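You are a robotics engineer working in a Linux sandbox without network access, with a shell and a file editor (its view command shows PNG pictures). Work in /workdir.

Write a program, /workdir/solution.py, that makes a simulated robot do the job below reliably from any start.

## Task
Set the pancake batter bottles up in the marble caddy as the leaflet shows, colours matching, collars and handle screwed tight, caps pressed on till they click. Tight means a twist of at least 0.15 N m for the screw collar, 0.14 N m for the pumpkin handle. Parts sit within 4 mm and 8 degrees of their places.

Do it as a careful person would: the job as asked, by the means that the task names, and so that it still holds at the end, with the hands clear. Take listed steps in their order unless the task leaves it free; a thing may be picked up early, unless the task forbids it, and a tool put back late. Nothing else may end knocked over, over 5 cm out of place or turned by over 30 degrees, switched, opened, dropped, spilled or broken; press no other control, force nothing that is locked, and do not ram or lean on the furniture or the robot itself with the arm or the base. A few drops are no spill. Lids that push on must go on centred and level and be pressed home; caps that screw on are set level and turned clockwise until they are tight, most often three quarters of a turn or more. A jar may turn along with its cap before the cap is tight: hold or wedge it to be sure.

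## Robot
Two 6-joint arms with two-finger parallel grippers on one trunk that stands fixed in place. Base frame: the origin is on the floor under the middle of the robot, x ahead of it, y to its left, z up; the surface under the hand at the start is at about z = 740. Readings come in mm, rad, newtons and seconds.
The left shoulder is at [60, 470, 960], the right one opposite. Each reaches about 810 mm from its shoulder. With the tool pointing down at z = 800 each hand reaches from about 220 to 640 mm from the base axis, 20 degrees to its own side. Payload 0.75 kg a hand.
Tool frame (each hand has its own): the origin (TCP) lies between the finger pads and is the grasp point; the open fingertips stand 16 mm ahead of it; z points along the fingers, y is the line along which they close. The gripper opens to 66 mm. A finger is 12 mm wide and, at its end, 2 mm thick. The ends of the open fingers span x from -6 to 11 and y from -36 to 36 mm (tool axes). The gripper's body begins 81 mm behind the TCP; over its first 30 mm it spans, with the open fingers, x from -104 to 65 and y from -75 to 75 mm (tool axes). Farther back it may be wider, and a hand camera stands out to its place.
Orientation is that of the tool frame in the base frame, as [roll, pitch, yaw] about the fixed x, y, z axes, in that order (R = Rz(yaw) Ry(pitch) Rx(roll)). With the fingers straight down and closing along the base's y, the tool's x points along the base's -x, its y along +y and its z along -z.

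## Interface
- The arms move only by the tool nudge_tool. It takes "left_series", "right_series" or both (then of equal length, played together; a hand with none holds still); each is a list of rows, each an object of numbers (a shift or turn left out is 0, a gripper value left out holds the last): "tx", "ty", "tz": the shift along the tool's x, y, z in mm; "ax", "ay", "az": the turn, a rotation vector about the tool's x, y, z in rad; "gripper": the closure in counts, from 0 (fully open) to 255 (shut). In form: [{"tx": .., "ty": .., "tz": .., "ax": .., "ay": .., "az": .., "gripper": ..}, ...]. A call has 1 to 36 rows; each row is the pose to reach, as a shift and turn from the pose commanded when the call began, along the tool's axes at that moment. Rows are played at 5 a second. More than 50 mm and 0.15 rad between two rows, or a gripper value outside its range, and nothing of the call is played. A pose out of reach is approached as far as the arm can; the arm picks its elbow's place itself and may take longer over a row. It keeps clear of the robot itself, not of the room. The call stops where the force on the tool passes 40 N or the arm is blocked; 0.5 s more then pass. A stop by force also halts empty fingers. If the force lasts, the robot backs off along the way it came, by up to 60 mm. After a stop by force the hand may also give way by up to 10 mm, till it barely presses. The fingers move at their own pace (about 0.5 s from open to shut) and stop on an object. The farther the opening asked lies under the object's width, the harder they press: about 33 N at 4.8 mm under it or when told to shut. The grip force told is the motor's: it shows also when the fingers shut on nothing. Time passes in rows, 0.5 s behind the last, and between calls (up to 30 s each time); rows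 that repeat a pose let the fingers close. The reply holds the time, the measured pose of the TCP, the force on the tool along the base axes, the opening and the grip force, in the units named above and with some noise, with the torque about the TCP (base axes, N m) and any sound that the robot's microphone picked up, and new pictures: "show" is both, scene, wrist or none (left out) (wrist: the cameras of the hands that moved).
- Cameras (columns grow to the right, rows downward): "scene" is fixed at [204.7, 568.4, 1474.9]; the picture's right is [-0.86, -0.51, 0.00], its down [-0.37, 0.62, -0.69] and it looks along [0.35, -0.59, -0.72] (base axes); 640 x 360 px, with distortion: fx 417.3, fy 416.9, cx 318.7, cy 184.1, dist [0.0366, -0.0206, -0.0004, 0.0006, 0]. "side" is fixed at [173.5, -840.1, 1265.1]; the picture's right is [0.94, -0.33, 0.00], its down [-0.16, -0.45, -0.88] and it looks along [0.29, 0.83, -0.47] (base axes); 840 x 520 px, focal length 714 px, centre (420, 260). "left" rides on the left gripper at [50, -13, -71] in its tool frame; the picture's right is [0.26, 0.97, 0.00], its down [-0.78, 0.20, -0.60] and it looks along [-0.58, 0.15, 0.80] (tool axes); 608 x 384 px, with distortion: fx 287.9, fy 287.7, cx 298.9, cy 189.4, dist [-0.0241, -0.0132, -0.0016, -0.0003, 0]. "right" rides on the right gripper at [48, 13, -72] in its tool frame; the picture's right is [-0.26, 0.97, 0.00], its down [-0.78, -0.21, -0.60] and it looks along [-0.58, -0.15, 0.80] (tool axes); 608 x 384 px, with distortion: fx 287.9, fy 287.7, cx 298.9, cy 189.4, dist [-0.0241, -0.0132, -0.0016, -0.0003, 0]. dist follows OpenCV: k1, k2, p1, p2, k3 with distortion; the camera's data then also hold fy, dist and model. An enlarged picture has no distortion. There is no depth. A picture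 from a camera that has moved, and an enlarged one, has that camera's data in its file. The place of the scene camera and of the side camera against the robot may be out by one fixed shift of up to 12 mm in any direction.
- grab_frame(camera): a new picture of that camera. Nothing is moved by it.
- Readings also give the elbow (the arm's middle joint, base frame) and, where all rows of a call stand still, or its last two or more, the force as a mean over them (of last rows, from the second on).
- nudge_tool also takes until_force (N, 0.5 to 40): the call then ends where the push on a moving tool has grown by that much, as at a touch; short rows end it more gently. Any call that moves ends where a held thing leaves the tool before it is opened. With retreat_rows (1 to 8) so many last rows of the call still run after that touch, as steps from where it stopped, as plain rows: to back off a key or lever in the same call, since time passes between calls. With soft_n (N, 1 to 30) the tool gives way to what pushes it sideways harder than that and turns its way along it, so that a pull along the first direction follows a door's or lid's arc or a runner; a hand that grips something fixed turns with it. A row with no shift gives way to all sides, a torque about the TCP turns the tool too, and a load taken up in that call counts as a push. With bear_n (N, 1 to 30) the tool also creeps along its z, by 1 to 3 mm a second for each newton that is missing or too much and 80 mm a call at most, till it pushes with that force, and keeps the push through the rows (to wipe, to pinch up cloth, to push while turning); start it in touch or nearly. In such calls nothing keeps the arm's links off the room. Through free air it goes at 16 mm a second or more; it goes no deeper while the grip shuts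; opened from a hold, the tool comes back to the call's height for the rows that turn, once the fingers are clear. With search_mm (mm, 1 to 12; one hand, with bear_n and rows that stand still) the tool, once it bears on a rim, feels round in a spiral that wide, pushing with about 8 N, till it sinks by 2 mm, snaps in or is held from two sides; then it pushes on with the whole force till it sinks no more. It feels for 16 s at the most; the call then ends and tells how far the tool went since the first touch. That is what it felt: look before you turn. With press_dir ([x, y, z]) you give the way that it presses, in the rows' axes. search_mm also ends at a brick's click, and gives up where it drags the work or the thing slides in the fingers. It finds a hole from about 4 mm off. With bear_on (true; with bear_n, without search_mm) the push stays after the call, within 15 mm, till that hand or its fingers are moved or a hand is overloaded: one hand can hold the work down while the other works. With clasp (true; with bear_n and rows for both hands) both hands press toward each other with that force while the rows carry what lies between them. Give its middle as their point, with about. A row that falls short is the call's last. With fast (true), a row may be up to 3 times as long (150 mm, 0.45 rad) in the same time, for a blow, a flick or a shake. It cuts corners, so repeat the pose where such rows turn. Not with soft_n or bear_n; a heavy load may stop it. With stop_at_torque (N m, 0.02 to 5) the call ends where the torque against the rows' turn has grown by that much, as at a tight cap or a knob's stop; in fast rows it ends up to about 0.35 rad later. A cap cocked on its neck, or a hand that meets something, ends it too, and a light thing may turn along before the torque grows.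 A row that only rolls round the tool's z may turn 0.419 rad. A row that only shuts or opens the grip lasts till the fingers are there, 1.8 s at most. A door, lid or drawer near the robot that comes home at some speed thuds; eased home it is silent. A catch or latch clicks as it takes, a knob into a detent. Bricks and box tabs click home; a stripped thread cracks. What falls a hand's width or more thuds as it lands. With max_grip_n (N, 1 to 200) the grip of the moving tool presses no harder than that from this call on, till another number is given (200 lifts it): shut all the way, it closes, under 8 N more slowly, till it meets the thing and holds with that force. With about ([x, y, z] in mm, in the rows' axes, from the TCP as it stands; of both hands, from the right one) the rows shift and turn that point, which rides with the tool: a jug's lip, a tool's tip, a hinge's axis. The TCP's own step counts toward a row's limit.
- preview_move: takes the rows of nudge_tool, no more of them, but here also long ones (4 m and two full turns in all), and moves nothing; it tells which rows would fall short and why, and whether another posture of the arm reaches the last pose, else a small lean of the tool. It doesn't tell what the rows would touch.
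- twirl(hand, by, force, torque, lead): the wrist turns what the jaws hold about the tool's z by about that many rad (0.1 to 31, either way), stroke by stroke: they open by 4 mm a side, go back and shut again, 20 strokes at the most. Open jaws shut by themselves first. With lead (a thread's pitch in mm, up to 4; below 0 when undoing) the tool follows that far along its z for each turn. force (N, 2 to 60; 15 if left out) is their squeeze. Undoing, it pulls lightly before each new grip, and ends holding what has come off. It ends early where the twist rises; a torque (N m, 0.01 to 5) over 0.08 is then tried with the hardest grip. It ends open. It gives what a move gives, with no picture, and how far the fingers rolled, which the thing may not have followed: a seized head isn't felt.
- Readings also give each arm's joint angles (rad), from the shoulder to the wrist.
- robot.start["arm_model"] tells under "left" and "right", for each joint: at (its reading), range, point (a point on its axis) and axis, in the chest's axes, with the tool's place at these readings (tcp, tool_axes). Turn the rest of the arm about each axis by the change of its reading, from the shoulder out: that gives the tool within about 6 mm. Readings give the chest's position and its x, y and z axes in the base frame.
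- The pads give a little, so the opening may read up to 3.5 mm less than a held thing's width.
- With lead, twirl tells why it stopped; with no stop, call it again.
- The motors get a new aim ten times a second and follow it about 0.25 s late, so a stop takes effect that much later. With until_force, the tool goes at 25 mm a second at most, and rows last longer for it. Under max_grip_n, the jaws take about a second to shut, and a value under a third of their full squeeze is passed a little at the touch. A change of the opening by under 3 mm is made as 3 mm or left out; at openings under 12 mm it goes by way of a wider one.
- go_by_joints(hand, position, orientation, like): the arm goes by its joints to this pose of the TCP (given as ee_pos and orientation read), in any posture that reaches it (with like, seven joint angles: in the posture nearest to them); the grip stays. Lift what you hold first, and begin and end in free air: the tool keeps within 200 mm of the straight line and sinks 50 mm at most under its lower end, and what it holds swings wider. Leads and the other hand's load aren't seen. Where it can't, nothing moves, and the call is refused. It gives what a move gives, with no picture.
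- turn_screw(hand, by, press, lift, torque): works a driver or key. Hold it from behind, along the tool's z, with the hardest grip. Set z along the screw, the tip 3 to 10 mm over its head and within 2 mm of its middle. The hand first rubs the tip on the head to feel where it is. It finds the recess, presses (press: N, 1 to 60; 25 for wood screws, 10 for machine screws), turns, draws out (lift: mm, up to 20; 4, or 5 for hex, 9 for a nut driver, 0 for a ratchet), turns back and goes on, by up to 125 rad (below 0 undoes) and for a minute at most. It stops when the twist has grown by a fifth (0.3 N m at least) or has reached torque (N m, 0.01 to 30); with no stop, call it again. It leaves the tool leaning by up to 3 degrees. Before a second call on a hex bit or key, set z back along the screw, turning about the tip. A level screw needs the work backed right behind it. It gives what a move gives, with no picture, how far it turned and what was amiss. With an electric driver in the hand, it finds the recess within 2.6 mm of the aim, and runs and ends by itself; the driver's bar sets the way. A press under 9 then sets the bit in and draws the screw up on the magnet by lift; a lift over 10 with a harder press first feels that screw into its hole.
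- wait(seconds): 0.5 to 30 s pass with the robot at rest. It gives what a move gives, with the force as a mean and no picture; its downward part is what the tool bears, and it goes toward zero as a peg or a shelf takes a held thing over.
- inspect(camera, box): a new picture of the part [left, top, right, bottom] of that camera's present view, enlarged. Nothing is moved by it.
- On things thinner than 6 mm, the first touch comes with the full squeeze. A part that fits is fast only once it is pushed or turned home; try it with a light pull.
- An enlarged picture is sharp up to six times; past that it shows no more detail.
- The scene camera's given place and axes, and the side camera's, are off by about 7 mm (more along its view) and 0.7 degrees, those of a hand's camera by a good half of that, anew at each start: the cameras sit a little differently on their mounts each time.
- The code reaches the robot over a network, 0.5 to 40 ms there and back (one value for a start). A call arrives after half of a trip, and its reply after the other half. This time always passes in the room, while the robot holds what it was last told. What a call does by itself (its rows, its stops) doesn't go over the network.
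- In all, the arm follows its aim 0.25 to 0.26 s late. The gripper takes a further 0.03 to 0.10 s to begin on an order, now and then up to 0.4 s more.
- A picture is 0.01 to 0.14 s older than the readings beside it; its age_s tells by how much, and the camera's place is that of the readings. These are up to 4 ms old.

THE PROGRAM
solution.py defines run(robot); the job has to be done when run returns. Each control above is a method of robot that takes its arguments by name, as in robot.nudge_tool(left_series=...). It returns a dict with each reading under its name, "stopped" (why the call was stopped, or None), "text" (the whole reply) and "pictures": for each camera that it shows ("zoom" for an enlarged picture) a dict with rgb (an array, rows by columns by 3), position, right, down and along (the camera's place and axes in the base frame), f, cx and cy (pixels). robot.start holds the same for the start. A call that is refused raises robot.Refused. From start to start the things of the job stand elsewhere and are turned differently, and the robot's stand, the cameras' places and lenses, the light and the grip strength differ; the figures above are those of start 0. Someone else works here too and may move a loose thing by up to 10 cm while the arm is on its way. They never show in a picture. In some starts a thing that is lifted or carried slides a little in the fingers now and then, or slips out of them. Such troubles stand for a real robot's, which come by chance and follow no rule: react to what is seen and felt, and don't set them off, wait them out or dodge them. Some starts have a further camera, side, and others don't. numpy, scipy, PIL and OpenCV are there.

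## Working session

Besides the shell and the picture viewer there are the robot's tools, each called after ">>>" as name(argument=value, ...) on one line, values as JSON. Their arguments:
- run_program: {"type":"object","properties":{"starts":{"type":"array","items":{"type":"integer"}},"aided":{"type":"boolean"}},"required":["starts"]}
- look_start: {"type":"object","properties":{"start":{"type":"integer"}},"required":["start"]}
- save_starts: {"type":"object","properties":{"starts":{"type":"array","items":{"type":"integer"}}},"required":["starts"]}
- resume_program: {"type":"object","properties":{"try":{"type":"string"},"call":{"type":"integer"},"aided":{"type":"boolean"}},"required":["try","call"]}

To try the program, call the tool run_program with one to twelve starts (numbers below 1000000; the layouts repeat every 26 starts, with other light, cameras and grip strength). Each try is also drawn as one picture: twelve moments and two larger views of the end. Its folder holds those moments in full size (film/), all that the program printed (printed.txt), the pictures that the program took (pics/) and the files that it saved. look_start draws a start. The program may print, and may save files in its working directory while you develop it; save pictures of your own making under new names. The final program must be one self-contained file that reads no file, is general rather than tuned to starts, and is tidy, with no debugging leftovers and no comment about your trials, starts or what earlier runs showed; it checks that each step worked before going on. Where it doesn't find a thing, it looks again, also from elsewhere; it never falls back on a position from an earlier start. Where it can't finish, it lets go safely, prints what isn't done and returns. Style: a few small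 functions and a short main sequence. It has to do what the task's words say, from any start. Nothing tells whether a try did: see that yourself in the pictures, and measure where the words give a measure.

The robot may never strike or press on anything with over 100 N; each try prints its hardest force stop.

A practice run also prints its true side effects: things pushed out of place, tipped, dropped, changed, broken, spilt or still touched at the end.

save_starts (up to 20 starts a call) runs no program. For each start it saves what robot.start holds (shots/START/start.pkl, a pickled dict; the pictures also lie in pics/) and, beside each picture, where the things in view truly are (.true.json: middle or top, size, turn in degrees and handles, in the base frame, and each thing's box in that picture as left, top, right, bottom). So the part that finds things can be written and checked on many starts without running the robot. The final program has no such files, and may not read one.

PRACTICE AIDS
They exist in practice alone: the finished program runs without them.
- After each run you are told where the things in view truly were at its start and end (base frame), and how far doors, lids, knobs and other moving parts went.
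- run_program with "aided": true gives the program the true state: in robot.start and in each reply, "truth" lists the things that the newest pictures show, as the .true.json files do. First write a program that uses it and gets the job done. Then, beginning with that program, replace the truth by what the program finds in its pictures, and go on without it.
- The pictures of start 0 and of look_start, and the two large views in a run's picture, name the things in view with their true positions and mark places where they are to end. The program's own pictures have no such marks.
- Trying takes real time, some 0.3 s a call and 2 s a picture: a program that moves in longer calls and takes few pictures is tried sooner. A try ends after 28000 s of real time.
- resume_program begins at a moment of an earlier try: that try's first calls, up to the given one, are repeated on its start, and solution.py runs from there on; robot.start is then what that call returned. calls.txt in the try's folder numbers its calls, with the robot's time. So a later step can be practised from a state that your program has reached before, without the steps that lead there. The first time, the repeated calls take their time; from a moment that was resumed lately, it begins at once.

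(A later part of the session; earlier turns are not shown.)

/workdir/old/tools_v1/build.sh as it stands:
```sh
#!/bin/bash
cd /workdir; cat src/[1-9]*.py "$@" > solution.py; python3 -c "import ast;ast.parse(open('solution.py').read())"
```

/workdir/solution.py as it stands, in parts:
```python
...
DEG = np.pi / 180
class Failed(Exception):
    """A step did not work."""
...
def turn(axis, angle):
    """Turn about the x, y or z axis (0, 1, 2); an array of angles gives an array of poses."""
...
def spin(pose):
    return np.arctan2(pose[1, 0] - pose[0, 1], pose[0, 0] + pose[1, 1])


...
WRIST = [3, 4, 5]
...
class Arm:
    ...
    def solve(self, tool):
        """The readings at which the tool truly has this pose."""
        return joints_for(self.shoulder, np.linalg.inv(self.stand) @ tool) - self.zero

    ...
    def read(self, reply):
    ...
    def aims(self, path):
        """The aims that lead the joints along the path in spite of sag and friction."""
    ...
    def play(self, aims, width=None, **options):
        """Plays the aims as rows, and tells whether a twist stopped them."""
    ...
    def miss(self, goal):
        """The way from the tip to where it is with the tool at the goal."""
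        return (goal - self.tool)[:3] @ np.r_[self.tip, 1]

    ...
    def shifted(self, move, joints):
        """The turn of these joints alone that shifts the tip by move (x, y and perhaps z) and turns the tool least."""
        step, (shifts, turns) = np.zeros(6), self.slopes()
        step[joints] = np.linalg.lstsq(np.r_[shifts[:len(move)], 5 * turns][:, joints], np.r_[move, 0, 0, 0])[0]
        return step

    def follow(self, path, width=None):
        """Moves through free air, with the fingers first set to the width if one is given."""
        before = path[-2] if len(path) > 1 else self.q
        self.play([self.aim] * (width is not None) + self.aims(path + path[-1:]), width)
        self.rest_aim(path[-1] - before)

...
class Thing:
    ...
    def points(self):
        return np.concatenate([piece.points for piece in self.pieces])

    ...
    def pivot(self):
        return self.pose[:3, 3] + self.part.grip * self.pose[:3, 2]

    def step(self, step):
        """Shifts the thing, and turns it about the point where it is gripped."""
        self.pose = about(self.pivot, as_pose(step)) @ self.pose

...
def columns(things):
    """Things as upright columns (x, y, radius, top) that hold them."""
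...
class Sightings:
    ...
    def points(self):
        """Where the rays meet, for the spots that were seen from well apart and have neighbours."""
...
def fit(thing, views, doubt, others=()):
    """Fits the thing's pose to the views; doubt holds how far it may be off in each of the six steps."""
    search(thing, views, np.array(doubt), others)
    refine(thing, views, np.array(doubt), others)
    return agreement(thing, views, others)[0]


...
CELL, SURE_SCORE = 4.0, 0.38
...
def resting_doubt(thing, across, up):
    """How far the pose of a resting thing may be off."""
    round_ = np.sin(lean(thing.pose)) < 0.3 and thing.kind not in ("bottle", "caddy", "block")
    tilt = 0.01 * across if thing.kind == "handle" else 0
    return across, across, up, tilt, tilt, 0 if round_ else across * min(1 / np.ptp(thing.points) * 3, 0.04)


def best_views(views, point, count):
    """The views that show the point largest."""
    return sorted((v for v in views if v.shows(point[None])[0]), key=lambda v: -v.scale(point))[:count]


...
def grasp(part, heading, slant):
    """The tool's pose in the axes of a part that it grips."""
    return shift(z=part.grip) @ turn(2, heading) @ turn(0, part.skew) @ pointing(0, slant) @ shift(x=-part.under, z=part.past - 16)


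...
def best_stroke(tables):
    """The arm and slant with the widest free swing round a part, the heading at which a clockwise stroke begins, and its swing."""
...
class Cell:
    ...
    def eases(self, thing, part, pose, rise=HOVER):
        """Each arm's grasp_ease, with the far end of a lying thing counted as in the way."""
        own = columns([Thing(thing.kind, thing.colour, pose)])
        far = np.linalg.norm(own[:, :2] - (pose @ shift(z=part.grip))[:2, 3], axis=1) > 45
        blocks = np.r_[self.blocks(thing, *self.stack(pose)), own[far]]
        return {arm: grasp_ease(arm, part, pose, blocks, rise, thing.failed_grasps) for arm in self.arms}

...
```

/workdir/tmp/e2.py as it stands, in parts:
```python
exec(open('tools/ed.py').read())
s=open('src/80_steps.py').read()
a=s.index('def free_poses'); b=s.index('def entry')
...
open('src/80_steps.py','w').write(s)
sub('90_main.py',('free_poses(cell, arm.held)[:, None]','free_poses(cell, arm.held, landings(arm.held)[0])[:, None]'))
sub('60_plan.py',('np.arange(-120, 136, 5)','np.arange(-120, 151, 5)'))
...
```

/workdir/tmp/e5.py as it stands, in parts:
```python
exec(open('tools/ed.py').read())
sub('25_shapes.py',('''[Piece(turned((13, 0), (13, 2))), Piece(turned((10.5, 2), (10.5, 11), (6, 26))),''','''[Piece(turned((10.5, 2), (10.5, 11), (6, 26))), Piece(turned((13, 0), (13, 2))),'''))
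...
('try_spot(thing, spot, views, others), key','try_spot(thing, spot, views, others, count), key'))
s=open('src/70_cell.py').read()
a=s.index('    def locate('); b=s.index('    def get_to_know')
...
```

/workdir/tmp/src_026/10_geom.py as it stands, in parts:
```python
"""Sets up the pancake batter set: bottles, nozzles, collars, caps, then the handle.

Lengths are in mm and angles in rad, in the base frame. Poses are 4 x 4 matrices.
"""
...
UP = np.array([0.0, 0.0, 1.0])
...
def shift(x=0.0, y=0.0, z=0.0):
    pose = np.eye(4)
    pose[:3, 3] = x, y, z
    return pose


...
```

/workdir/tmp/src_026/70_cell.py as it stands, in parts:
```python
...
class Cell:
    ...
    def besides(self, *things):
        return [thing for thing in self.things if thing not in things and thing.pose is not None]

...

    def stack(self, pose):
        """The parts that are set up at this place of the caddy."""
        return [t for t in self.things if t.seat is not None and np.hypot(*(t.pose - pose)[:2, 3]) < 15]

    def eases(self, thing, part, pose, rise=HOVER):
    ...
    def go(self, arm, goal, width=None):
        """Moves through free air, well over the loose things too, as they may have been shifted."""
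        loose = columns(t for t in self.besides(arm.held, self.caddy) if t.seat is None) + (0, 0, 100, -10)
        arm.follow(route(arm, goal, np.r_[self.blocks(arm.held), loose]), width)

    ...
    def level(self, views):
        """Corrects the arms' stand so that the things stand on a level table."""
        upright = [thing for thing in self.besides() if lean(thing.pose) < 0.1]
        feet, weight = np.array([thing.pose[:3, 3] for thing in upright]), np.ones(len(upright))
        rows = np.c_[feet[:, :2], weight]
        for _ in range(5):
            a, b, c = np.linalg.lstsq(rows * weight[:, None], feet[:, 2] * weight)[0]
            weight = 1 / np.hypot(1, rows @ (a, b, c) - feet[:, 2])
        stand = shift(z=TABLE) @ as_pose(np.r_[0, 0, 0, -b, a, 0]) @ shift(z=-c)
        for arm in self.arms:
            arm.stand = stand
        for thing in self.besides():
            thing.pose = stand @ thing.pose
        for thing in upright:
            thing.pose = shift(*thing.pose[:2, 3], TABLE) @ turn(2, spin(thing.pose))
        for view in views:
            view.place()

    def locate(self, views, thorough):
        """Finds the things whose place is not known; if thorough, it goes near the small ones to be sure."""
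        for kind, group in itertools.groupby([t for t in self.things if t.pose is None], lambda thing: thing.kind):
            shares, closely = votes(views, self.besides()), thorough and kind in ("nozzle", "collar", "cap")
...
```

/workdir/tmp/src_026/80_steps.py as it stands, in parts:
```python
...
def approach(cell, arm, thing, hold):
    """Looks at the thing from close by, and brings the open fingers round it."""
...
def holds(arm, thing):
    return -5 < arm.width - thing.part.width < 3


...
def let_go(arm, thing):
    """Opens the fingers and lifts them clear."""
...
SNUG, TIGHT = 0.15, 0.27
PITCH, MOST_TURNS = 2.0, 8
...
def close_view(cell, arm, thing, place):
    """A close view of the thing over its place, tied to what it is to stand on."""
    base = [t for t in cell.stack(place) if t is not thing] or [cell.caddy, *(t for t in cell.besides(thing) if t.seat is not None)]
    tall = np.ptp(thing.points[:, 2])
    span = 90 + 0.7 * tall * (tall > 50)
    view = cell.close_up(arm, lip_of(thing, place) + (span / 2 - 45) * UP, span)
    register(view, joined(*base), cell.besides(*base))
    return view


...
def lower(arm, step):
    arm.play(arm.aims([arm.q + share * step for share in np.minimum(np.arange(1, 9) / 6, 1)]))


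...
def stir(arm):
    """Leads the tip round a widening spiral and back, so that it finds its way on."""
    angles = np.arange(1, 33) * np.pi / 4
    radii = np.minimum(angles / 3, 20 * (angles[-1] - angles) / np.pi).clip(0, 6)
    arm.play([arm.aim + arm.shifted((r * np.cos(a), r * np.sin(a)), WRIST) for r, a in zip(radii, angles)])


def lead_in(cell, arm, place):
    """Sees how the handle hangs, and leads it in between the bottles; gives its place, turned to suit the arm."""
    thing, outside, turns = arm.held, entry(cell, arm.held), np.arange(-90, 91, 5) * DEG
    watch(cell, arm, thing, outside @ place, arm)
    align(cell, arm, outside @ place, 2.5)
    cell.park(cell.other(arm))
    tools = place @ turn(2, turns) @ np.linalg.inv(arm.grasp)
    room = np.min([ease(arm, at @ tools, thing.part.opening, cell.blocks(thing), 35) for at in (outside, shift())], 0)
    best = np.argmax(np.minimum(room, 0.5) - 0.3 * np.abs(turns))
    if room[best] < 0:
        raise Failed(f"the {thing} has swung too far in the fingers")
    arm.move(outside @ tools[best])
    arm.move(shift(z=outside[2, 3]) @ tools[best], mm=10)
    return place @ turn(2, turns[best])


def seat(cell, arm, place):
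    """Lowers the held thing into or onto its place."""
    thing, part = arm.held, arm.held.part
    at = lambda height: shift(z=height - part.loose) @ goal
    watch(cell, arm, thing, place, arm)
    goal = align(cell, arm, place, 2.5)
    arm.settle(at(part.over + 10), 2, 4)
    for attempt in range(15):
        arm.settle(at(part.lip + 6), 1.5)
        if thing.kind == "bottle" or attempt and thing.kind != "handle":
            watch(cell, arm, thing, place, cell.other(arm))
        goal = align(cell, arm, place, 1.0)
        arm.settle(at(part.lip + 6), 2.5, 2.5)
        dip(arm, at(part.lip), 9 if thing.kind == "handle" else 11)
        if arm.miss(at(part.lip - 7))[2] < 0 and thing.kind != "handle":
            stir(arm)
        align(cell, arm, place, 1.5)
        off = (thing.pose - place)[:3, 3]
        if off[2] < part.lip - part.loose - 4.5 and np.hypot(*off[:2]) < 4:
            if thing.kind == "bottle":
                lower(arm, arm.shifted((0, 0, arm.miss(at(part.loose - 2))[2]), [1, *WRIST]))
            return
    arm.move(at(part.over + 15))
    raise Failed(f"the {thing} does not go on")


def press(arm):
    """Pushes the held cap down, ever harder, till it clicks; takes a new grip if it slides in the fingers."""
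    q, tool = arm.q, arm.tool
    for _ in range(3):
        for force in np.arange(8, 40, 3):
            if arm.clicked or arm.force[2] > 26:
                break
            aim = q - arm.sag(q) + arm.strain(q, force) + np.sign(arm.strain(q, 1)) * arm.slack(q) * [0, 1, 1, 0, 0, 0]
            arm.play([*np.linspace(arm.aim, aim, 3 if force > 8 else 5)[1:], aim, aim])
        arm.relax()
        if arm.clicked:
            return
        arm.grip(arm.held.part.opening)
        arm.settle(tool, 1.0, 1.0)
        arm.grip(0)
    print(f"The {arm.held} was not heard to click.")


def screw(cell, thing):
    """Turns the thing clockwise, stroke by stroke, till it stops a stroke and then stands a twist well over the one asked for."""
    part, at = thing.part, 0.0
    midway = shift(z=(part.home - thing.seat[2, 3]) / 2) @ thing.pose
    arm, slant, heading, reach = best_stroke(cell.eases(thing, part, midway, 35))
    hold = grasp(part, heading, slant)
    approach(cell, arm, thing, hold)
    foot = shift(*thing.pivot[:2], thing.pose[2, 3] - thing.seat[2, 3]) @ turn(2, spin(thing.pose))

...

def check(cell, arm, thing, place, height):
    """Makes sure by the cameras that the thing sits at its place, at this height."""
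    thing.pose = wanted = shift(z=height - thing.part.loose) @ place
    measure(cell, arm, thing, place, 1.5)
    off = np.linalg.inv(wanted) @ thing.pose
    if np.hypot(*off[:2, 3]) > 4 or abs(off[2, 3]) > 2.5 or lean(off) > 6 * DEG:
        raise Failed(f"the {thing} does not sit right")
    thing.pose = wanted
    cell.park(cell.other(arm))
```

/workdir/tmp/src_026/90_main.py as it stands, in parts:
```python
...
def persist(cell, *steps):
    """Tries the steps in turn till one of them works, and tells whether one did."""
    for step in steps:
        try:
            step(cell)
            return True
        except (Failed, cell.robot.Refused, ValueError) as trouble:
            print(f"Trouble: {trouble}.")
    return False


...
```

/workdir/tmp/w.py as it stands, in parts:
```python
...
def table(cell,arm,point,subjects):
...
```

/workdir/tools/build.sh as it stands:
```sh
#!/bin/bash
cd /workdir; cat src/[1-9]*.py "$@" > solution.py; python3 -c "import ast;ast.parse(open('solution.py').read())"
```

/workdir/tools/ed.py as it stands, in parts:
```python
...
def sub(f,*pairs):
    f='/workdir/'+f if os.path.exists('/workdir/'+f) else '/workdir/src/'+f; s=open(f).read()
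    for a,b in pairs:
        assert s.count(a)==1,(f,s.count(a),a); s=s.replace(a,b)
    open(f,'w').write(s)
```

>>> run_program(starts=[56,58,63,52], aided=true)

```text
start 56: the program ran to its end; ended at 936 s after 523 calls; force stops 0; side effects: none; picture: runs/027_start56/film.png
truly, at the start (base frame, mm): batter bottle middle [760.0, 318.0, 795.0], turned 119.0 degrees; piping nozzle middle [467.0, -241.0, 759.0], turned 90.0 degrees; batter bottle middle [554.0, 164.0, 795.0], turned 49.0 degrees; piping nozzle middle [490.0, -150.0, 759.0], turned -167.0 degrees; batter bottle middle [337.0, 64.0, 795.0], turned -43.0 degrees; piping nozzle middle [701.0, -345.0, 759.0], turned 154.0 degrees; screw collar middle [546.0, -307.0, 750.0], turned 160.0 degrees; nozzle cap middle [566.0, -167.0, 751.0], turned 52.0 degrees; screw collar middle [326.0, -230.0, 750.0], turned -25.0 degrees; nozzle cap middle [433.0, -163.0, 751.0], turned -136.0 degrees; screw collar middle [322.0, -10.0, 750.0], turned -156.0 degrees; nozzle cap middle [584.0, -250.0, 751.0], turned 4.0 degrees; pumpkin handle middle [338.0, 226.0, 755.0], turned 4.0 degrees; marble caddy middle [540.0, -10.0, 765.0], turned -90.0 degrees
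truly, at the end (base frame, mm): batter bottle middle [512.0, 40.0, 803.0], turned 90.0 degrees; piping nozzle middle [467.0, -241.0, 759.0], turned 90.0 degrees; batter bottle middle [554.0, 164.0, 795.0], turned 49.0 degrees; piping nozzle middle [490.0, -150.0, 759.0], turned -167.0 degrees; batter bottle middle [337.0, 64.0, 795.0], turned -43.0 degrees; piping nozzle middle [511.0, 40.0, 869.0], turned -143.0 degrees; screw collar middle [512.0, 40.0, 846.0], turned -8.0 degrees; nozzle cap middle [566.0, -167.0, 751.0], turned 52.0 degrees; screw collar middle [326.0, -230.0, 750.0], turned -25.0 degrees; nozzle cap middle [433.0, -163.0, 751.0], turned -136.0 degrees; screw collar middle [322.0, -10.0, 750.0], turned -156.0 degrees; nozzle cap middle [584.0, -250.0, 751.0], turned 4.0 degrees; pumpkin handle middle [540.0, -10.0, 864.0], turned 124.0 degrees; sugar pumpkin middle [430.0, 440.0, 769.0], turned -90.0 degrees; fence biscuit middle [430.0, 522.0, 771.0], turned -90.0 degrees; bat biscuit middle [485.0, 530.0, 781.0], turned -90.0 degrees

start 58: the program ran to its end; ended at 892 s after 478 calls; force stops 0; side effects: none; picture: runs/027_start58/film.png
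truly, at the start (base frame, mm): batter bottle middle [514.0, 201.0, 795.0], turned -56.0 degrees; piping nozzle middle [589.0, -159.0, 759.0], turned -3.0 degrees; batter bottle middle [422.0, 141.0, 795.0], turned -61.0 degrees; piping nozzle middle [353.0, -48.0, 759.0], turned 76.0 degrees; batter bottle middle [396.0, 257.0, 795.0], turned 33.0 degrees; piping nozzle middle [541.0, -243.0, 759.0], turned -31.0 degrees; screw collar middle [415.0, -231.0, 750.0], turned -72.0 degrees; nozzle cap middle [724.0, -326.0, 751.0], turned -62.0 degrees; screw collar middle [445.0, -161.0, 750.0], turned 148.0 degrees; nozzle cap middle [608.0, -220.0, 751.0], turned -10.0 degrees; screw collar middle [473.0, -301.0, 750.0], turned 113.0 degrees; nozzle cap middle [288.0, -201.0, 751.0], turned 69.0 degrees; pumpkin handle middle [538.0, 367.0, 766.0], turned 36.0 degrees; marble caddy middle [540.0, -10.0, 765.0], turned -90.0 degrees; sugar pumpkin middle [404.0, 435.0, 769.0], turned -86.0 degrees; handle rest middle [650.0, 290.0, 760.0], turned -90.0 degrees
truly, at the end (base frame, mm): batter bottle middle [511.0, 40.0, 803.0], turned -92.0 degrees; piping nozzle middle [589.0, -159.0, 759.0], turned -3.0 degrees; batter bottle middle [422.0, 141.0, 795.0], turned -61.0 degrees; piping nozzle middle [512.0, 40.0, 869.0], turned 90.0 degrees; batter bottle middle [396.0, 257.0, 795.0], turned 33.0 degrees; piping nozzle middle [541.0, -243.0, 759.0], turned -31.0 degrees; screw collar middle [511.0, 40.0, 846.0], turned 68.0 degrees; nozzle cap middle [724.0, -326.0, 751.0], turned -62.0 degrees; screw collar middle [445.0, -161.0, 750.0], turned 148.0 degrees; nozzle cap middle [608.0, -220.0, 751.0], turned -10.0 degrees; screw collar middle [473.0, -301.0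, 750.0], turned 113.0 degrees; nozzle cap middle [288.0, -201.0, 751.0], turned 69.0 degrees; pumpkin handle middle [540.0, -10.0, 864.0], turned 155.0 degrees; sugar pumpkin middle [404.0, 435.0, 769.0], turned -86.0 degrees; fence biscuit middle [398.0, 517.0, 771.0], turned -86.0 degrees; bat biscuit middle [452.0, 529.0, 781.0], turned -86.0 degrees

start 63: the program ran to its end; ended at 889 s after 504 calls; force stops 0; side effects: none; picture: runs/027_start63/film.png
truly, at the start (base frame, mm): batter bottle middle [614.0, 91.0, 795.0], turned -114.0 degrees; piping nozzle middle [388.0, -25.0, 759.0], turned 124.0 degrees; batter bottle middle [576.0, 305.0, 795.0], turned -102.0 degrees; piping nozzle middle [352.0, -296.0, 759.0], turned 50.0 degrees; batter bottle middle [536.0, 238.0, 795.0], turned -178.0 degrees; piping nozzle middle [675.0, -379.0, 759.0], turned -137.0 degrees; screw collar middle [577.0, -208.0, 750.0], turned -13.0 degrees; nozzle cap middle [404.0, -228.0, 751.0], turned -26.0 degrees; screw collar middle [621.0, -284.0, 750.0], turned 13.0 degrees; nozzle cap middle [539.0, -265.0, 751.0], turned 39.0 degrees; screw collar middle [382.0, -121.0, 750.0], turned -40.0 degrees; nozzle cap middle [672.0, -263.0, 751.0], turned -34.0 degrees; pumpkin handle middle [641.0, 154.0, 755.0], turned -95.0 degrees; marble caddy middle [590.0, -60.0, 765.0], turned -90.0 degrees; sugar pumpkin middle [480.0, 390.0, 769.0], turned -90.0 degrees
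truly, at the end (base frame, mm): batter bottle middle [562.0, -10.0, 803.0], turned -93.0 degrees; piping nozzle middle [388.0, -25.0, 759.0], turned 124.0 degrees; batter bottle middle [576.0, 305.0, 795.0], turned -102.0 degrees; piping nozzle middle [352.0, -296.0, 759.0], turned 50.0 degrees; batter bottle middle [536.0, 238.0, 795.0], turned -178.0 degrees; piping nozzle middle [562.0, -10.0, 869.0], turned -150.0 degrees; screw collar middle [562.0, -10.0, 846.0], turned 164.0 degrees; nozzle cap middle [404.0, -228.0, 751.0], turned -26.0 degrees; screw collar middle [621.0, -284.0, 750.0], turned 13.0 degrees; nozzle cap middle [539.0, -265.0, 751.0], turned 39.0 degrees; screw collar middle [382.0, -121.0, 750.0], turned -40.0 degrees; nozzle cap middle [672.0, -263.0, 751.0], turned -34.0 degrees; pumpkin handle middle [590.0, -60.0, 864.0], turned 41.0 degrees; sugar pumpkin middle [480.0, 390.0, 769.0], turned -90.0 degrees; fence biscuit middle [480.0, 472.0, 771.0], turned -90.0 degrees; bat biscuit middle [535.0, 480.0, 781.0], turned -90.0 degrees

start 52: the program ran to its end; ended at 927 s after 479 calls; force stops 0; side effects: none; picture: runs/027_start52/film.png
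truly, at the start (base frame, mm): batter bottle middle [351.0, 92.0, 795.0], turned -144.0 degrees; piping nozzle middle [605.0, -237.0, 759.0], turned 133.0 degrees; batter bottle middle [703.0, 204.0, 795.0], turned 6.0 degrees; piping nozzle middle [459.0, -154.0, 759.0], turned -93.0 degrees; batter bottle middle [346.0, -27.0, 795.0], turned -175.0 degrees; piping nozzle middle [456.0, -207.0, 759.0], turned 137.0 degrees; screw collar middle [483.0, -388.0, 750.0], turned -132.0 degrees; nozzle cap middle [582.0, -152.0, 751.0], turned 147.0 degrees; screw collar middle [590.0, -317.0, 750.0], turned -23.0 degrees; nozzle cap middle [647.0, -151.0, 751.0], turned 147.0 degrees; screw collar middle [691.0, -317.0, 750.0], turned 48.0 degrees; nozzle cap middle [504.0, -214.0, 751.0], turned -144.0 degrees; pumpkin handle middle [395.0, 235.0, 755.0], turned -87.0 degrees; marble caddy middle [540.0, -10.0, 765.0], turned -90.0 degrees; sugar pumpkin middle [430.0, 440.0, 769.0], turned -90.0 degrees; handle rest middle [650.0, 290.0, 760.0], turned -90.0 degrees
truly, at the end (base frame, mm): batter bottle middle [511.0, 40.0, 803.0], turned -92.0 degrees; piping nozzle middle [511.0, 39.0, 869.0], turned 102.0 degrees; batter bottle middle [703.0, 204.0, 795.0], turned 6.0 degrees; piping nozzle middle [459.0, -154.0, 759.0], turned -93.0 degrees; batter bottle middle [346.0, -27.0, 795.0], turned -175.0 degrees; piping nozzle middle [456.0, -207.0, 759.0], turned 137.0 degrees; screw collar middle [511.0, 40.0, 846.0], turned -170.0 degrees; nozzle cap middle [582.0, -152.0, 751.0], turned 147.0 degrees; screw collar middle [590.0, -317.0, 750.0], turned -23.0 degrees; nozzle cap middle [647.0, -151.0, 751.0], turned 147.0 degrees; screw collar middle [691.0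, -317.0, 750.0], turned 48.0 degrees; nozzle cap middle [504.0, -214.0, 751.0], turned -144.0 degrees; pumpkin handle middle [540.0, -10.0, 864.0], turned 73.0 degrees; sugar pumpkin middle [430.0, 440.0, 769.0], turned -90.0 degrees; fence biscuit middle [430.0, 522.0, 771.0], turned -90.0 degrees; bat biscuit middle [485.0, 530.0, 781.0], turned -90.0 degrees
Trouble: the nozzle is not where it was.
```

```bash
cd /workdir; for s in 56 58; do echo == $s; grep -E "TT|stroke (left|right)|crack" runs/027_start$s/log.txt | sed -E 's/ +/ /g; s/F \[[^]]*\] //; s/TT //; s/ z[0-9.]+//g' | grep -v "before [0-9]* " | cut -c1-110; done
```

```text
== 56
 stroke left 20.0 [350. 70.]
 collar dry at 2.8 T [-0.02 -0.04 0.01] w 46.8 0.0 bottle 90.0 collar 85.0
 collar dry at 6.3 T [0.03 0.03 0.03] w 46.8 0.0 bottle 90.0 collar 85.0
 collar dry at 9.2 T [0.02 0. 0. ] w 46.8 0.0 bottle 90.0 collar 85.0
 collar dry at 12.1 T [ 0.09 -0.01 0.02] w 46.8 0.2 bottle 90.0 collar 85.0
 collar dry at 15.3 T [ 0.02 0.02 -0.01] w 46.8 0.0 bottle 90.0 collar 85.0
 collar free at 2.7 T [0.27 0.04 0.03] w 36.3 20.7 bottle 89.0 collar 83.0
 collar free at 5.9 T [0.24 0.02 0.06] w 36.3 20.6 bottle 89.0 collar 79.0
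 collar free at 8.8 T [0.19 0. 0.01] w 36.3 20.9 bottle 89.0 collar 76.0
 collar free at 12.1 T [ 0.17 -0.02 0.04] w 36.3 20.7 bottle 88.0 collar 73.0
 collar free at 14.9 T [ 0.23 -0.01 0. ] w 36.3 21.4 bottle 88.0 collar 70.0
 collar stop at 35.0 T [ 0.03 0.21 -0.05] w 37.2 21.2 bottle 90.0 collar 0.0
 collar back at 0.1 T [-0.04 -0.01 -0.02] w 47.0 0.2 bottle 90.0 collar 0.0
 collar step at 2.6 T [0.19 0.07 0.28] w 36.5 20.7 bottle 88.0 collar -3.0
 collar step at 5.6 T [ 0.16 -0.07 0.33] w 36.5 21.3 bottle 88.0 collar -5.0
 collar step at 8.5 T [0.06 0. 0.35] w 36.5 21.1 bottle 88.0 collar -8.0
 collar step at 11.1 T [-0.08 -0.03 0.4 ] w 36.8 20.8 bottle 88.0 collar -9.0
 collar step at 14.3 T [-0.05 0.04 0.27] w 37.0 21.2 bottle 87.0 collar -10.0
 collar step at 17.3 T [-0.11 -0.06 0.31] w 37.0 21.2 bottle 87.0 collar -10.0
 collar step at 20.7 T [ 0.08 -0.02 0.31] w 37.0 21.6 bottle 87.0 collar -11.0
 collar step at 23.5 T [ 0.06 -0.07 0.25] w 37.0 20.6 bottle 87.0 collar -11.0
 collar step at 26.4 T [ 0.02 -0.02 0.31] w 37.0 21.0 bottle 87.0 collar -11.0
 collar step at 30.0 T [ 0.03 -0.11 0.22] w 36.5 20.5 bottle 88.0 collar -11.0
 collar back at 0.1 T [-0.04 -0.01 0. ] w 47.7 0.0 bottle 90.0 collar -9.0
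 stroke right 40.0 [70. 70.]
 handle dry at 2.8 T [ 0.01 0.02 -0.01] w 50.4 0.0 handle 54.0 caddy -90.0
 handle dry at 5.9 T [0. 0.03 0.03] w 50.4 0.0 handle 54.0 caddy -90.0
 handle dry at 8.9 T [0. 0.03 0.01] w 50.4 0.0 handle 54.0 caddy -90.0
 handle dry at 11.6 T [-0.02 0.03 0. ] w 50.4 0.0 handle 54.0 caddy -90.0
 handle dry at 14.7 T [-0.02 0.01 0.04] w 50.4 0.1 handle 54.0 caddy -90.0
 handle free at 2.7 T [-0.03 0.11 0.04] w 40.1 21.2 handle 51.0 caddy -90.0
 handle free at 5.6 T [-0.02 0.11 0.06] w 40.1 21.0 handle 48.0 caddy -90.0
 handle free at 8.9 T [-0.05 0.18 0.07] w 40.1 20.9 handle 45.0 caddy -90.0
 handle free at 12.0 T [0.04 0.17 0.06] w 40.1 21.0 handle 42.0 caddy -90.0
 handle free at 14.9 T [0. 0.11 0.06] w 40.1 21.4 handle 39.0 caddy -90.0
 handle stop at 69.8 T [-0.09 -0.07 0.04] w 40.3 21.1 handle 139.0 caddy -90.0
 handle back at -0.2 T [-0.02 -0.02 0. ] w 50.4 0.0 handle 139.0 caddy -90.0
 handle step at 2.8 T [-0.03 0.03 0.22] w 40.3 21.1 handle 136.0 caddy -90.0
 handle step at 5.9 T [ 0.04 -0.03 0.23] w 40.3 21.0 handle 133.0 caddy -90.0
 handle step at 8.7 T [-0.16 -0.04 0.3 ] w 40.3 20.2 handle 131.0 caddy -90.0
 handle step at 11.2 T [-0.15 -0.14 0.33] w 40.3 21.1 handle 128.0 caddy -90.0
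 handle step at 14.7 T [-0.02 0.09 0.3 ] w 40.3 21.6 handle 125.0 caddy -90.0
 handle step at 17.2 T [0. 0.1 0.56] w 40.3 20.8 handle 124.0 caddy -90.0
 handle step at 20.4 T [0.08 0.08 0.65] w 40.3 20.9 handle 124.0 caddy -90.0
 handle step at 23.4 T [ 0. -0.04 0.54] w 40.3 20.9 handle 124.0 caddy -90.0
 handle step at 26.8 T [ 0.08 -0.02 0.42] w 40.3 21.1 handle 124.0 caddy -90.0
 handle step at 29.7 T [-0.01 -0.15 0.47] w 40.3 21.2 handle 124.0 caddy -90.0
 handle back at -0.1 T [ 0. -0.03 -0.02] w 50.4 0.1 handle 124.0 caddy -90.0
== 58
 stroke left 20.0 [400. 70.]
 collar dry at 3.0 T [0.04 0.01 0.04] w 47.1 0.0 bottle -90.0 collar 174.0
 collar dry at 5.7 T [0.06 0.02 0.06] w 47.1 0.0 bottle -90.0 collar 174.0
 collar dry at 8.7 T [ 0.01 -0.01 0.01] w 47.1 0.1 bottle -90.0 collar 174.0
 collar dry at 11.9 T [ 0.04 -0.01 0.03] w 47.1 0.1 bottle -90.0 collar 174.0
 collar dry at 15.2 T [0.02 0. 0.04] w 47.1 0.1 bottle -90.0 collar 174.0
 collar free at 2.7 T [0.15 0.02 0.01] w 37.0 32.8 bottle -91.0 collar 171.0
 collar free at 5.7 T [ 0.18 -0.01 0.04] w 37.0 33.2 bottle -91.0 collar 168.0
 collar free at 8.9 T [ 0. -0.15 -0.02] w 37.0 33.0 bottle -91.0 collar 165.0
 collar free at 11.9 T [0.25 0.04 0.07] w 37.0 33.2 bottle -91.0 collar 162.0
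 collar free at 14.8 T [ 0.15 -0.05 0.03] w 37.0 33.2 bottle -91.0 collar 159.0
 collar stop at 41.3 T [ 0.01 0.11 -0.14] w 36.3 32.8 bottle -88.0 collar 86.0
 collar back at 0.0 T [0.01 0.01 0. ] w 47.3 0.0 bottle -88.0 collar 86.0
 collar step at 2.6 T [0.31 0.04 0.14] w 37.0 33.1 bottle -92.0 collar 82.0
 collar step at 5.4 T [0.26 0.04 0.23] w 36.7 32.7 bottle -92.0 collar 81.0
 collar step at 8.7 T [0.14 0.01 0.29] w 36.5 31.5 bottle -93.0 collar 81.0
 collar step at 11.5 T [0.2 0.02 0.26] w 36.3 30.3 bottle -93.0 collar 80.0
 collar step at 14.2 T [ 0.24 -0.05 0.35] w 36.3 30.6 bottle -93.0 collar 78.0
 collar step at 17.1 T [0.12 0.02 0.41] w 36.1 30.8 bottle -93.0 collar 76.0
 collar step at 19.9 T [-0.03 -0.16 0.52] w 36.1 30.5 bottle -93.0 collar 74.0
 collar step at 22.7 T [0.14 0.04 0.54] w 36.1 30.3 bottle -93.0 collar 72.0
 collar step at 25.7 T [0.11 0.01 0.62] w 36.1 30.0 bottle -93.0 collar 70.0
 collar step at 28.5 T [0.03 0. 0.69] w 36.1 30.3 bottle -93.0 collar 67.0
 collar back at -0.2 T [-0.04 0.05 -0.07] w 47.1 0.1 bottle -92.0 collar 68.0
 stroke right 40.0 [395. 70.]
 handle dry at 3.0 T [-0.01 0.03 0.08] w 50.2 0.0 handle 85.0 caddy -90.0
 handle dry at 6.1 T [-0.03 0.07 0.04] w 50.2 0.0 handle 85.0 caddy -90.0
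 handle dry at 8.7 T [-0.01 0.07 0.03] w 50.2 0.0 handle 85.0 caddy -90.0
 handle dry at 12.0 T [-0.04 -0.01 0.03] w 50.2 0.2 handle 85.0 caddy -90.0
 handle dry at 15.0 T [-0.05 0.01 0. ] w 50.2 0.1 handle 85.0 caddy -90.0
 handle free at 3.2 T [0. 0.08 0.01] w 40.1 33.2 handle 82.0 caddy -90.0
 handle free at 5.9 T [-0.16 0.16 0.1 ] w 40.1 33.3 handle 79.0 caddy -90.0
 handle free at 8.9 T [0.06 0.03 0.1 ] w 40.1 32.7 handle 76.0 caddy -90.0
 handle free at 11.6 T [-0.05 0.09 0.09] w 40.1 33.2 handle 73.0 caddy -90.0
 handle free at 14.6 T [-0.17 -0.03 0.03] w 40.1 33.0 handle 70.0 caddy -90.0
 handle stop at 11.6 T [-0.02 -0.3 -0.27] w 40.1 32.4 handle 162.0 caddy -90.0
 handle back at -0.4 T [-0.03 -0.03 -0.01] w 50.2 0.0 handle 162.0 caddy -90.0
 handle step at 3.2 T [0.09 0.42 0.3 ] w 40.1 32.7 handle 159.0 caddy -90.0
 handle step at 6.1 T [0.08 0.39 0.25] w 40.1 33.1 handle 156.0 caddy -90.0
 handle step at 8.2 T [0.19 0.35 0.78] w 40.1 33.6 handle 155.0 caddy -90.0
 handle back at 0.1 T [ 0. -0.01 -0.05] w 50.0 0.1 handle 155.0 caddy -90.0
```

```bash
cd /workdir; for s in 63 52; do echo == $s; grep -E "TT|stroke (left|right)|crack" runs/027_start$s/log.txt | sed -E 's/ +/ /g; s/F \[[^]]*\] //; s/TT //; s/ z[0-9.]+//g; s/caddy -90.0//' | grep -v -E "before [0-9]* |dry|back" | cut -c1-110; done; for s in 56 58 63 52; do grep "TT handle before" runs/027_start$s/log.txt | sed -E 's/.*before ([0-9]+).*handle (\S+) z(\S+).*/\1:\2,\3/' | tr '\n' ' '; echo; grep -c crack runs/027_start$s/texts.txt; done
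```

```text
== 63
 stroke right 40.0 [90. 70.]
 collar free at 2.8 T [0. 0.09 0.08] w 37.1 21.5 bottle -91.0 collar -102.0
 collar free at 6.0 T [ 0.09 -0.06 0.05] w 37.1 21.5 bottle -92.0 collar -105.0
 collar free at 8.9 T [0.05 0.02 0.04] w 37.1 22.0 bottle -92.0 collar -108.0
 collar free at 11.9 T [0.02 0.21 0.08] w 37.1 21.7 bottle -92.0 collar -111.0
 collar free at 15.0 T [-0.06 0.11 0.02] w 37.1 21.9 bottle -92.0 collar -114.0
 collar stop at 34.2 T [-0.15 -0.02 -0.1 ] w 36.7 22.0 bottle -89.0 collar -180.0
 collar step at 2.7 T [-0.01 0.09 0.12] w 36.2 21.8 bottle -92.0 collar 178.0
 collar step at 5.6 T [-0.08 0.13 0.28] w 36.2 21.9 bottle -92.0 collar 175.0
 collar step at 8.7 T [-0.01 0.16 0.31] w 36.2 22.1 bottle -93.0 collar 172.0
 collar step at 11.3 T [0.02 0.08 0.4 ] w 36.2 21.6 bottle -93.0 collar 170.0
 collar step at 14.4 T [0.1 0.1 0.44] w 36.2 22.0 bottle -93.0 collar 167.0
 collar step at 17.1 T [-0.12 0.05 0.46] w 36.2 21.8 bottle -93.0 collar 165.0
 collar step at 20.5 T [0.07 0.09 0.46] w 36.6 22.0 bottle -93.0 collar 164.0
 collar step at 23.6 T [0.04 0.03 0.44] w 36.9 21.8 bottle -93.0 collar 164.0
 collar step at 26.3 T [ 0.02 -0.07 0.35] w 37.1 22.2 bottle -93.0 collar 164.0
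 collar step at 29.5 T [-0.08 0.05 0.35] w 37.2 22.4 bottle -93.0 collar 163.0
 stroke right 40.0 [95. 70.]
 handle free at 2.6 T [-0.08 -0.13 0.1 ] w 40.3 21.8 handle -31.0 
 handle free at 5.5 T [-0.05 -0.03 0.06] w 40.3 21.8 handle -34.0 
 handle free at 8.7 T [-0.01 -0.05 0.02] w 40.3 22.2 handle -37.0 
 handle free at 11.7 T [-0.04 0.01 0.06] w 40.3 21.7 handle -41.0 
 handle free at 14.7 T [-0.06 0.03 0.08] w 40.3 22.0 handle -43.0 
 handle stop at 69.6 T [-0.18 0.04 0.07] w 40.5 22.4 handle 55.0 
 handle step at 2.6 T [0.01 0.07 0.23] w 40.4 22.0 handle 52.0 
 handle step at 5.8 T [0.05 0.13 0.23] w 40.4 22.2 handle 49.0 
 handle step at 8.5 T [0.05 0.2 0.28] w 40.4 22.0 handle 46.0 
 handle step at 11.3 T [-0.03 0. 0.3 ] w 40.4 21.6 handle 44.0 
 handle step at 14.1 T [-0.1 0. 0.38] w 40.4 22.1 handle 41.0 
 handle step at 17.3 T [0.01 0.08 0.56] w 40.3 21.4 handle 41.0 
 handle step at 20.5 T [0.07 0.11 0.61] w 40.2 21.9 handle 41.0 
 handle step at 23.1 T [-0.01 0.01 0.52] w 40.3 21.8 handle 41.0 
 handle step at 26.5 T [-0.24 -0.26 0.42] w 40.1 21.5 handle 41.0 
 handle step at 29.6 T [-0.04 0.02 0.54] w 40.0 20.8 handle 41.0 caddy -91.0
== 52
 stroke left 15.0 [215. 70.]
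 collar free at 3.0 T [0.11 0.13 0.05] w 37.0 32.6 bottle -92.0 collar -73.0
 collar free at 5.9 T [0.1 0.07 0.07] w 37.0 32.6 bottle -92.0 collar -76.0
 collar free at 8.7 T [0.09 0.09 0.06] w 37.0 32.7 bottle -92.0 collar -79.0
 collar free at 11.7 T [0.1 0.03 0.01] w 37.0 33.2 bottle -92.0 collar -82.0
 collar free at 14.7 T [0.12 0.12 0.06] w 37.0 32.9 bottle -92.0 collar -85.0
 collar stop at 33.6 T [-0.01 0.29 -0.18] w 36.2 32.8 bottle -89.0 collar -152.0
 collar step at 2.6 T [0.29 0.01 0.11] w 36.2 33.0 bottle -92.0 collar -155.0
 collar step at 5.3 T [ 0.07 -0.06 0.28] w 36.0 32.8 bottle -93.0 collar -157.0
 collar step at 8.0 T [ 0.09 -0.02 0.31] w 36.0 32.5 bottle -93.0 collar -159.0
 collar step at 10.9 T [0.1 0.13 0.38] w 36.0 33.0 bottle -93.0 collar -161.0
 collar step at 13.7 T [ 0.02 -0.01 0.44] w 36.0 32.9 bottle -93.0 collar -164.0
 collar step at 16.6 T [0.05 0.09 0.54] w 36.0 32.5 bottle -93.0 collar -166.0
 collar step at 19.3 T [0.02 0.06 0.61] w 36.0 33.0 bottle -93.0 collar -168.0
 collar step at 22.4 T [-0.12 -0.03 0.68] w 36.0 32.7 bottle -93.0 collar -171.0
 stroke right 40.0 [125. 70.]
 handle free at 3.0 T [-0.07 -0.06 0.06] w 40.2 32.4 handle -1.0 
 handle free at 5.5 T [ 0. -0.17 0.01] w 40.2 33.3 handle -3.0 
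 handle free at 9.0 T [ 0.11 -0.12 0.05] w 40.2 33.0 handle -6.0 
 handle free at 11.6 T [-0.01 -0.07 0.02] w 40.2 33.3 handle -9.0 
 handle free at 15.1 T [ 0.05 -0.05 0.04] w 40.2 33.1 handle -12.0 
 handle stop at 10.0 T [-0.09 0.01 -0.27] w 40.0 32.9 handle 79.0 
 handle step at 2.2 T [0.02 0.13 0.31] w 40.2 32.7 handle 76.0 
 handle step at 5.3 T [-0.04 0.07 0.33] w 40.2 32.6 handle 73.0 
 handle step at 7.5 T [-0.03 0.11 0.68] w 40.2 33.1 handle 73.0 
0:124.0,867.0 10:130.0,865.0 11:60.0,865.0 12:-10.0,864.0 13:-81.0,864.0 14:-151.0,864.0 
0
0:155.0,867.0 10:163.0,865.0 11:92.0,865.0 12:23.0,864.0 13:-47.0,864.0 14:-116.0,864.0 15:174.0,864.0 
0
0:41.0,867.0 10:44.0,865.0 11:-26.0,865.0 12:-96.0,864.0 13:-166.0,864.0 14:125.0,864.0 
0
0:73.0,867.0 10:79.0,865.0 11:10.0,865.0 12:-61.0,864.0 13:-131.0,864.0 14:159.0,864.0 15:89.0,864.0 
0
```

```bash
cd /workdir; cat > tmp/e1.py <<'EOF'
exec(open('tools/ed.py').read())
sub('10_geom.py',('''"""Sets up the pancake batter set: bottles, nozzles, collars, caps, then the handle.

Lengths''','''"""Sets up the pancake batter set as its leaflet shows: bottles, nozzles, collars, caps, then the handle.

Both hand cameras first survey the table. Their pictures calibrate the arms, and each thing is found
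by fitting its shape to them. One hand then brings each part to the caddy while the other hand's
camera watches. Collars and handle are turned till the wrist reads them tight, caps are pressed till
they click, and each part is measured at its place before the next is begun. After any trouble the
robot sets down what it holds, surveys the table again and repeats the step.

Lengths'''))
sub('70_cell.py',('''        for thing in self.besides():
            if thing.seat is None:
                near, missed = best_views(views, thing.pivot + 20 * UP, 12), (thing.pose[:3, 3] == thing.missed_at).all()
                score = fit(thing, near, resting_doubt(thing, 1.5, 0.5), self.besides(thing))
                if missed or score < max(0.7 * thing.score, SURE_SCORE):
                    thing.pose = None
            elif self.caddy.pose is not None:
                thing.pose = self.caddy.pose @ thing.seat
        self.locate(views, True)
''','''        for thing in self.besides(*self.seated()):
            near, missed = best_views(views, thing.pivot + 20 * UP, 12), (thing.pose[:3, 3] == thing.missed_at).all()
            score = fit(thing, near, resting_doubt(thing, 1.5, 0.5), self.besides(thing))
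            if missed or score < max(0.7 * thing.score, SURE_SCORE):
                thing.pose = None
        self.locate(views, True)
        if self.caddy.pose is not None:
            for thing in self.seated():
                thing.pose = self.caddy.pose @ thing.seat
'''),
('''    def stack(self, pose):
        """The parts that are set up at this place of the caddy."""
        return [t for t in self.things if t.seat is not None and np.hypot(*(t.pose - pose)[:2, 3]) < 15]
''','''    def seated(self):
        return [thing for thing in self.things if thing.seat is not None]

    def stack(self, pose):
        """The parts that are set up at this place of the caddy."""
        return [thing for thing in self.seated() if np.hypot(*(thing.pose - pose)[:2, 3]) < 15]
'''),
('''columns(t for t in self.besides(arm.held, self.caddy) if t.seat is None) + (0, 0, 100, -10)''','''columns(self.besides(arm.held, self.caddy, *self.seated())) + (0, 0, 100, -10)'''))
sub('80_steps.py',
('''    base = [t for t in cell.stack(place) if t is not thing] or [cell.caddy, *(t for t in cell.besides(thing) if t.seat is not None)]
''','''    base = [t for t in cell.stack(place) if t is not thing] or [t for t in (cell.caddy, *cell.seated()) if t is not thing]
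'''),
('''def lead_in(cell''','''def sink(arm, goal):
    """Lets the held bottle down to the floor of its pocket."""
    lower(arm, arm.shifted((0, 0, arm.miss(goal)[2]), [1, *WRIST]))
    if arm.miss(goal)[2] < -7:
        stir(arm)


def lead_in(cell'''),
('''                lower(arm, arm.shifted((0, 0, arm.miss(at(part.loose - 2))[2]), [1, *WRIST]))
''','''                sink(arm, at(part.loose - 2))
'''),
('''    print(f"The {arm.held} was not heard to click.")''','''    print(f"Not done: the {arm.held} was not heard to click.")'''),
('''    off = np.linalg.inv(wanted) @ thing.pose
''','''    middle = shift(z=np.ptp(thing.points[:, 2]) / 2)
    off = np.linalg.inv(wanted @ middle) @ thing.pose @ middle
'''))
sub('90_main.py',('''except (Failed, cell.robot.Refused, ValueError) as trouble:''','''except Exception as trouble:'''))
EOF
python3 tmp/e1.py; tools/build.sh; python3 - <<'EOF'
import ast,re,collections
s=open('/workdir/solution.py').read(); t=ast.parse(s)
names=collections.Counter(re.findall(r'[A-Za-z_]\w*',s))
defs=[n.name for n in ast.walk(t) if isinstance(n,(ast.FunctionDef,ast.ClassDef))]+[x.id for n in t.body if isinstance(n,ast.Assign) for tg in n.targets for x in ast.walk(tg) if isinstance(x,ast.Name)]
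print('unused',[d for d in defs if names[d]<2])
L=s.split('\n'); print(len(L),'lines; longest',sorted(map(len,L))[-12:], sum(len(l)>120 for l in L))
print([(n.name,n.end_lineno-n.lineno+1) for n in ast.walk(t) if isinstance(n,ast.FunctionDef) and n.end_lineno-n.lineno>19])
EOF
python3 -m pyflakes solution.py 2>&1 | head
```

```text
unused ['run', '__str__']
1515 lines; longest [129, 129, 129, 130, 130, 130, 130, 131, 131, 131, 131, 134] 41
[('seat', 24), ('screw', 34), ('set_up', 24), ('watch', 22)]
python3.13: No module named pyflakes
```

```bash
cd /workdir; cat > tmp/e2.py <<'EOF'
import re
p='src/80_steps.py'; s=open(p).read()
a=s.index('def screw(cell, thing):'); b=s.index('def check(cell')
s=s[:a]+'''class Wrench:
    """A hand set round a collar or the handle, which it can turn clockwise by strokes as wide as reach."""

    def __init__(self, cell, thing):
        midway = shift(z=(thing.part.home - thing.seat[2, 3]) / 2) @ thing.pose
        self.arm, slant, heading, self.reach = best_stroke(cell.eases(thing, thing.part, midway, 35))
        self.thing, self.hold = thing, grasp(thing.part, heading, slant)
        approach(cell, self.arm, thing, self.hold)
        self.foot = shift(*thing.pivot[:2], thing.pose[2, 3] - thing.seat[2, 3]) @ turn(2, spin(thing.pose))

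    @property
    def angle(self):
        return -spin(np.linalg.inv(self.foot) @ self.arm.tool @ np.linalg.inv(self.hold))

    def arc(self, start, end):
        angles = np.linspace(start, end, int(abs(end - start) / 0.12) + 2)[1:]
        return list(self.arm.solve(self.foot @ shift(z=self.thing.seat[2, 3]) @ turn(2, -angles) @ self.hold))

    def stroke(self, start, end, **guard):
        """Grips and turns, and tells whether the guard stopped it."""
        path = self.arc(start, end)
        stopped = self.arm.play([self.arm.aim] + self.arm.aims(path + path[-1:] * 2), 0, **guard)
        if not holds(self.arm, self.thing):
            raise Failed(f"the fingers lost the {self.thing}")
        return stopped

    def back(self):
        self.arm.follow(self.arc(self.angle, 0), self.thing.part.width + 9)

    def tighten(self):
        """Turns on by small steps, and tells whether the twist grew enough."""
        for angle in np.arange(0, min(self.reach, 24 * DEG), 3 * DEG):
            self.stroke(angle, angle + 3 * DEG)
            if self.arm.torque[2] > TIGHT:
                return True
        self.back()
        return False


def screw(cell, thing):
    """Turns the thing till it stops a stroke and then stands a twist well over the one asked for; gives the arm."""
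    wrench = Wrench(cell, thing)
    for _ in range(int(MOST_TURNS * 2 * np.pi / wrench.reach)):
        stopped = wrench.stroke(0, wrench.reach, stop_at_torque=SNUG)
        thing.seat[2, 3] = max(thing.seat[2, 3] - max(wrench.angle, 0) / (2 * np.pi) * PITCH, thing.part.home)
        wrench.back()
        if stopped and wrench.tighten():
            print(f"The {thing} is tight at {wrench.arm.torque[2]:.2f} N m.")
            let_go(wrench.arm, thing)
            return wrench.arm
    raise Failed(f"the {thing} does not get tight")


'''+s[b:]
open(p,'w').write(s)
EOF
python3 tmp/e2.py; tools/build.sh; python3 -c "import solution; print('ok')"; head -12 runs/027_start52/calls.txt | cut -c1-200; cp solution.py tmp/sol_028.py; rm -rf tmp/src_028; cp -r src tmp/src_028; df -h /workdir | tail -1; du -sh runs
```

```text
ok
1 1.6 s nudge_tool
2 3.4 s nudge_tool
3 5.4 s nudge_tool
4 8.4 s nudge_tool
5 10.2 s nudge_tool
6 13.0 s nudge_tool
7 14.4 s nudge_tool
8 16.1 s nudge_tool
9 19.3 s nudge_tool
10 22.3 s nudge_tool
11 25.1 s nudge_tool
12 26.7 s nudge_tool
/dev/vda        252G   14G   68G  18% /
13G	runs
```

```bash
cd /workdir; echo "STEPS=[('bottle','green'),('handle',None)]" > tmp/short.py; tools/build.sh tools/dev.py tmp/short.py
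```

```text
(no output)
```

>>> run_program(starts=[52], aided=true)

```text
start 52: the program ran to its end; ended at 553 s after 247 calls; force stops 0; side effects: none; picture: runs/028_start52/film.png
truly, at the start (base frame, mm): batter bottle middle [351.0, 92.0, 795.0], turned -144.0 degrees; piping nozzle middle [605.0, -237.0, 759.0], turned 133.0 degrees; batter bottle middle [703.0, 204.0, 795.0], turned 6.0 degrees; piping nozzle middle [459.0, -154.0, 759.0], turned -93.0 degrees; batter bottle middle [346.0, -27.0, 795.0], turned -175.0 degrees; piping nozzle middle [456.0, -207.0, 759.0], turned 137.0 degrees; screw collar middle [483.0, -388.0, 750.0], turned -132.0 degrees; nozzle cap middle [582.0, -152.0, 751.0], turned 147.0 degrees; screw collar middle [590.0, -317.0, 750.0], turned -23.0 degrees; nozzle cap middle [647.0, -151.0, 751.0], turned 147.0 degrees; screw collar middle [691.0, -317.0, 750.0], turned 48.0 degrees; nozzle cap middle [504.0, -214.0, 751.0], turned -144.0 degrees; pumpkin handle middle [395.0, 235.0, 755.0], turned -87.0 degrees; marble caddy middle [540.0, -10.0, 765.0], turned -90.0 degrees; sugar pumpkin middle [430.0, 440.0, 769.0], turned -90.0 degrees; handle rest middle [650.0, 290.0, 760.0], turned -90.0 degrees
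truly, at the end (base frame, mm): batter bottle middle [351.0, 92.0, 795.0], turned -144.0 degrees; piping nozzle middle [605.0, -237.0, 759.0], turned 133.0 degrees; batter bottle middle [511.0, -60.0, 803.0], turned 0.0 degrees; piping nozzle middle [459.0, -154.0, 759.0], turned -93.0 degrees; batter bottle middle [346.0, -27.0, 795.0], turned -175.0 degrees; piping nozzle middle [456.0, -207.0, 759.0], turned 137.0 degrees; screw collar middle [483.0, -388.0, 750.0], turned -132.0 degrees; nozzle cap middle [582.0, -152.0, 751.0], turned 147.0 degrees; screw collar middle [590.0, -317.0, 750.0], turned -23.0 degrees; nozzle cap middle [647.0, -151.0, 751.0], turned 147.0 degrees; screw collar middle [691.0, -317.0, 750.0], turned 48.0 degrees; nozzle cap middle [504.0, -214.0, 751.0], turned -144.0 degrees; pumpkin handle middle [540.0, -10.0, 864.0], turned 160.0 degrees; sugar pumpkin middle [430.0, 440.0, 769.0], turned -90.0 degrees; fence biscuit middle [430.0, 522.0, 771.0], turned -90.0 degrees; bat biscuit middle [485.0, 530.0, 781.0], turned -90.0 degrees
The handle is tight at 0.30 N m.
```

```bash
cd /workdir; tools/build.sh; cmp solution.py tmp/sol_028.py && echo same; rm -rf runs/01[0-9]_start*/pics runs/02[0-5]_start*/pics; du -sh runs
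```

```text
same
9.8G	runs
```

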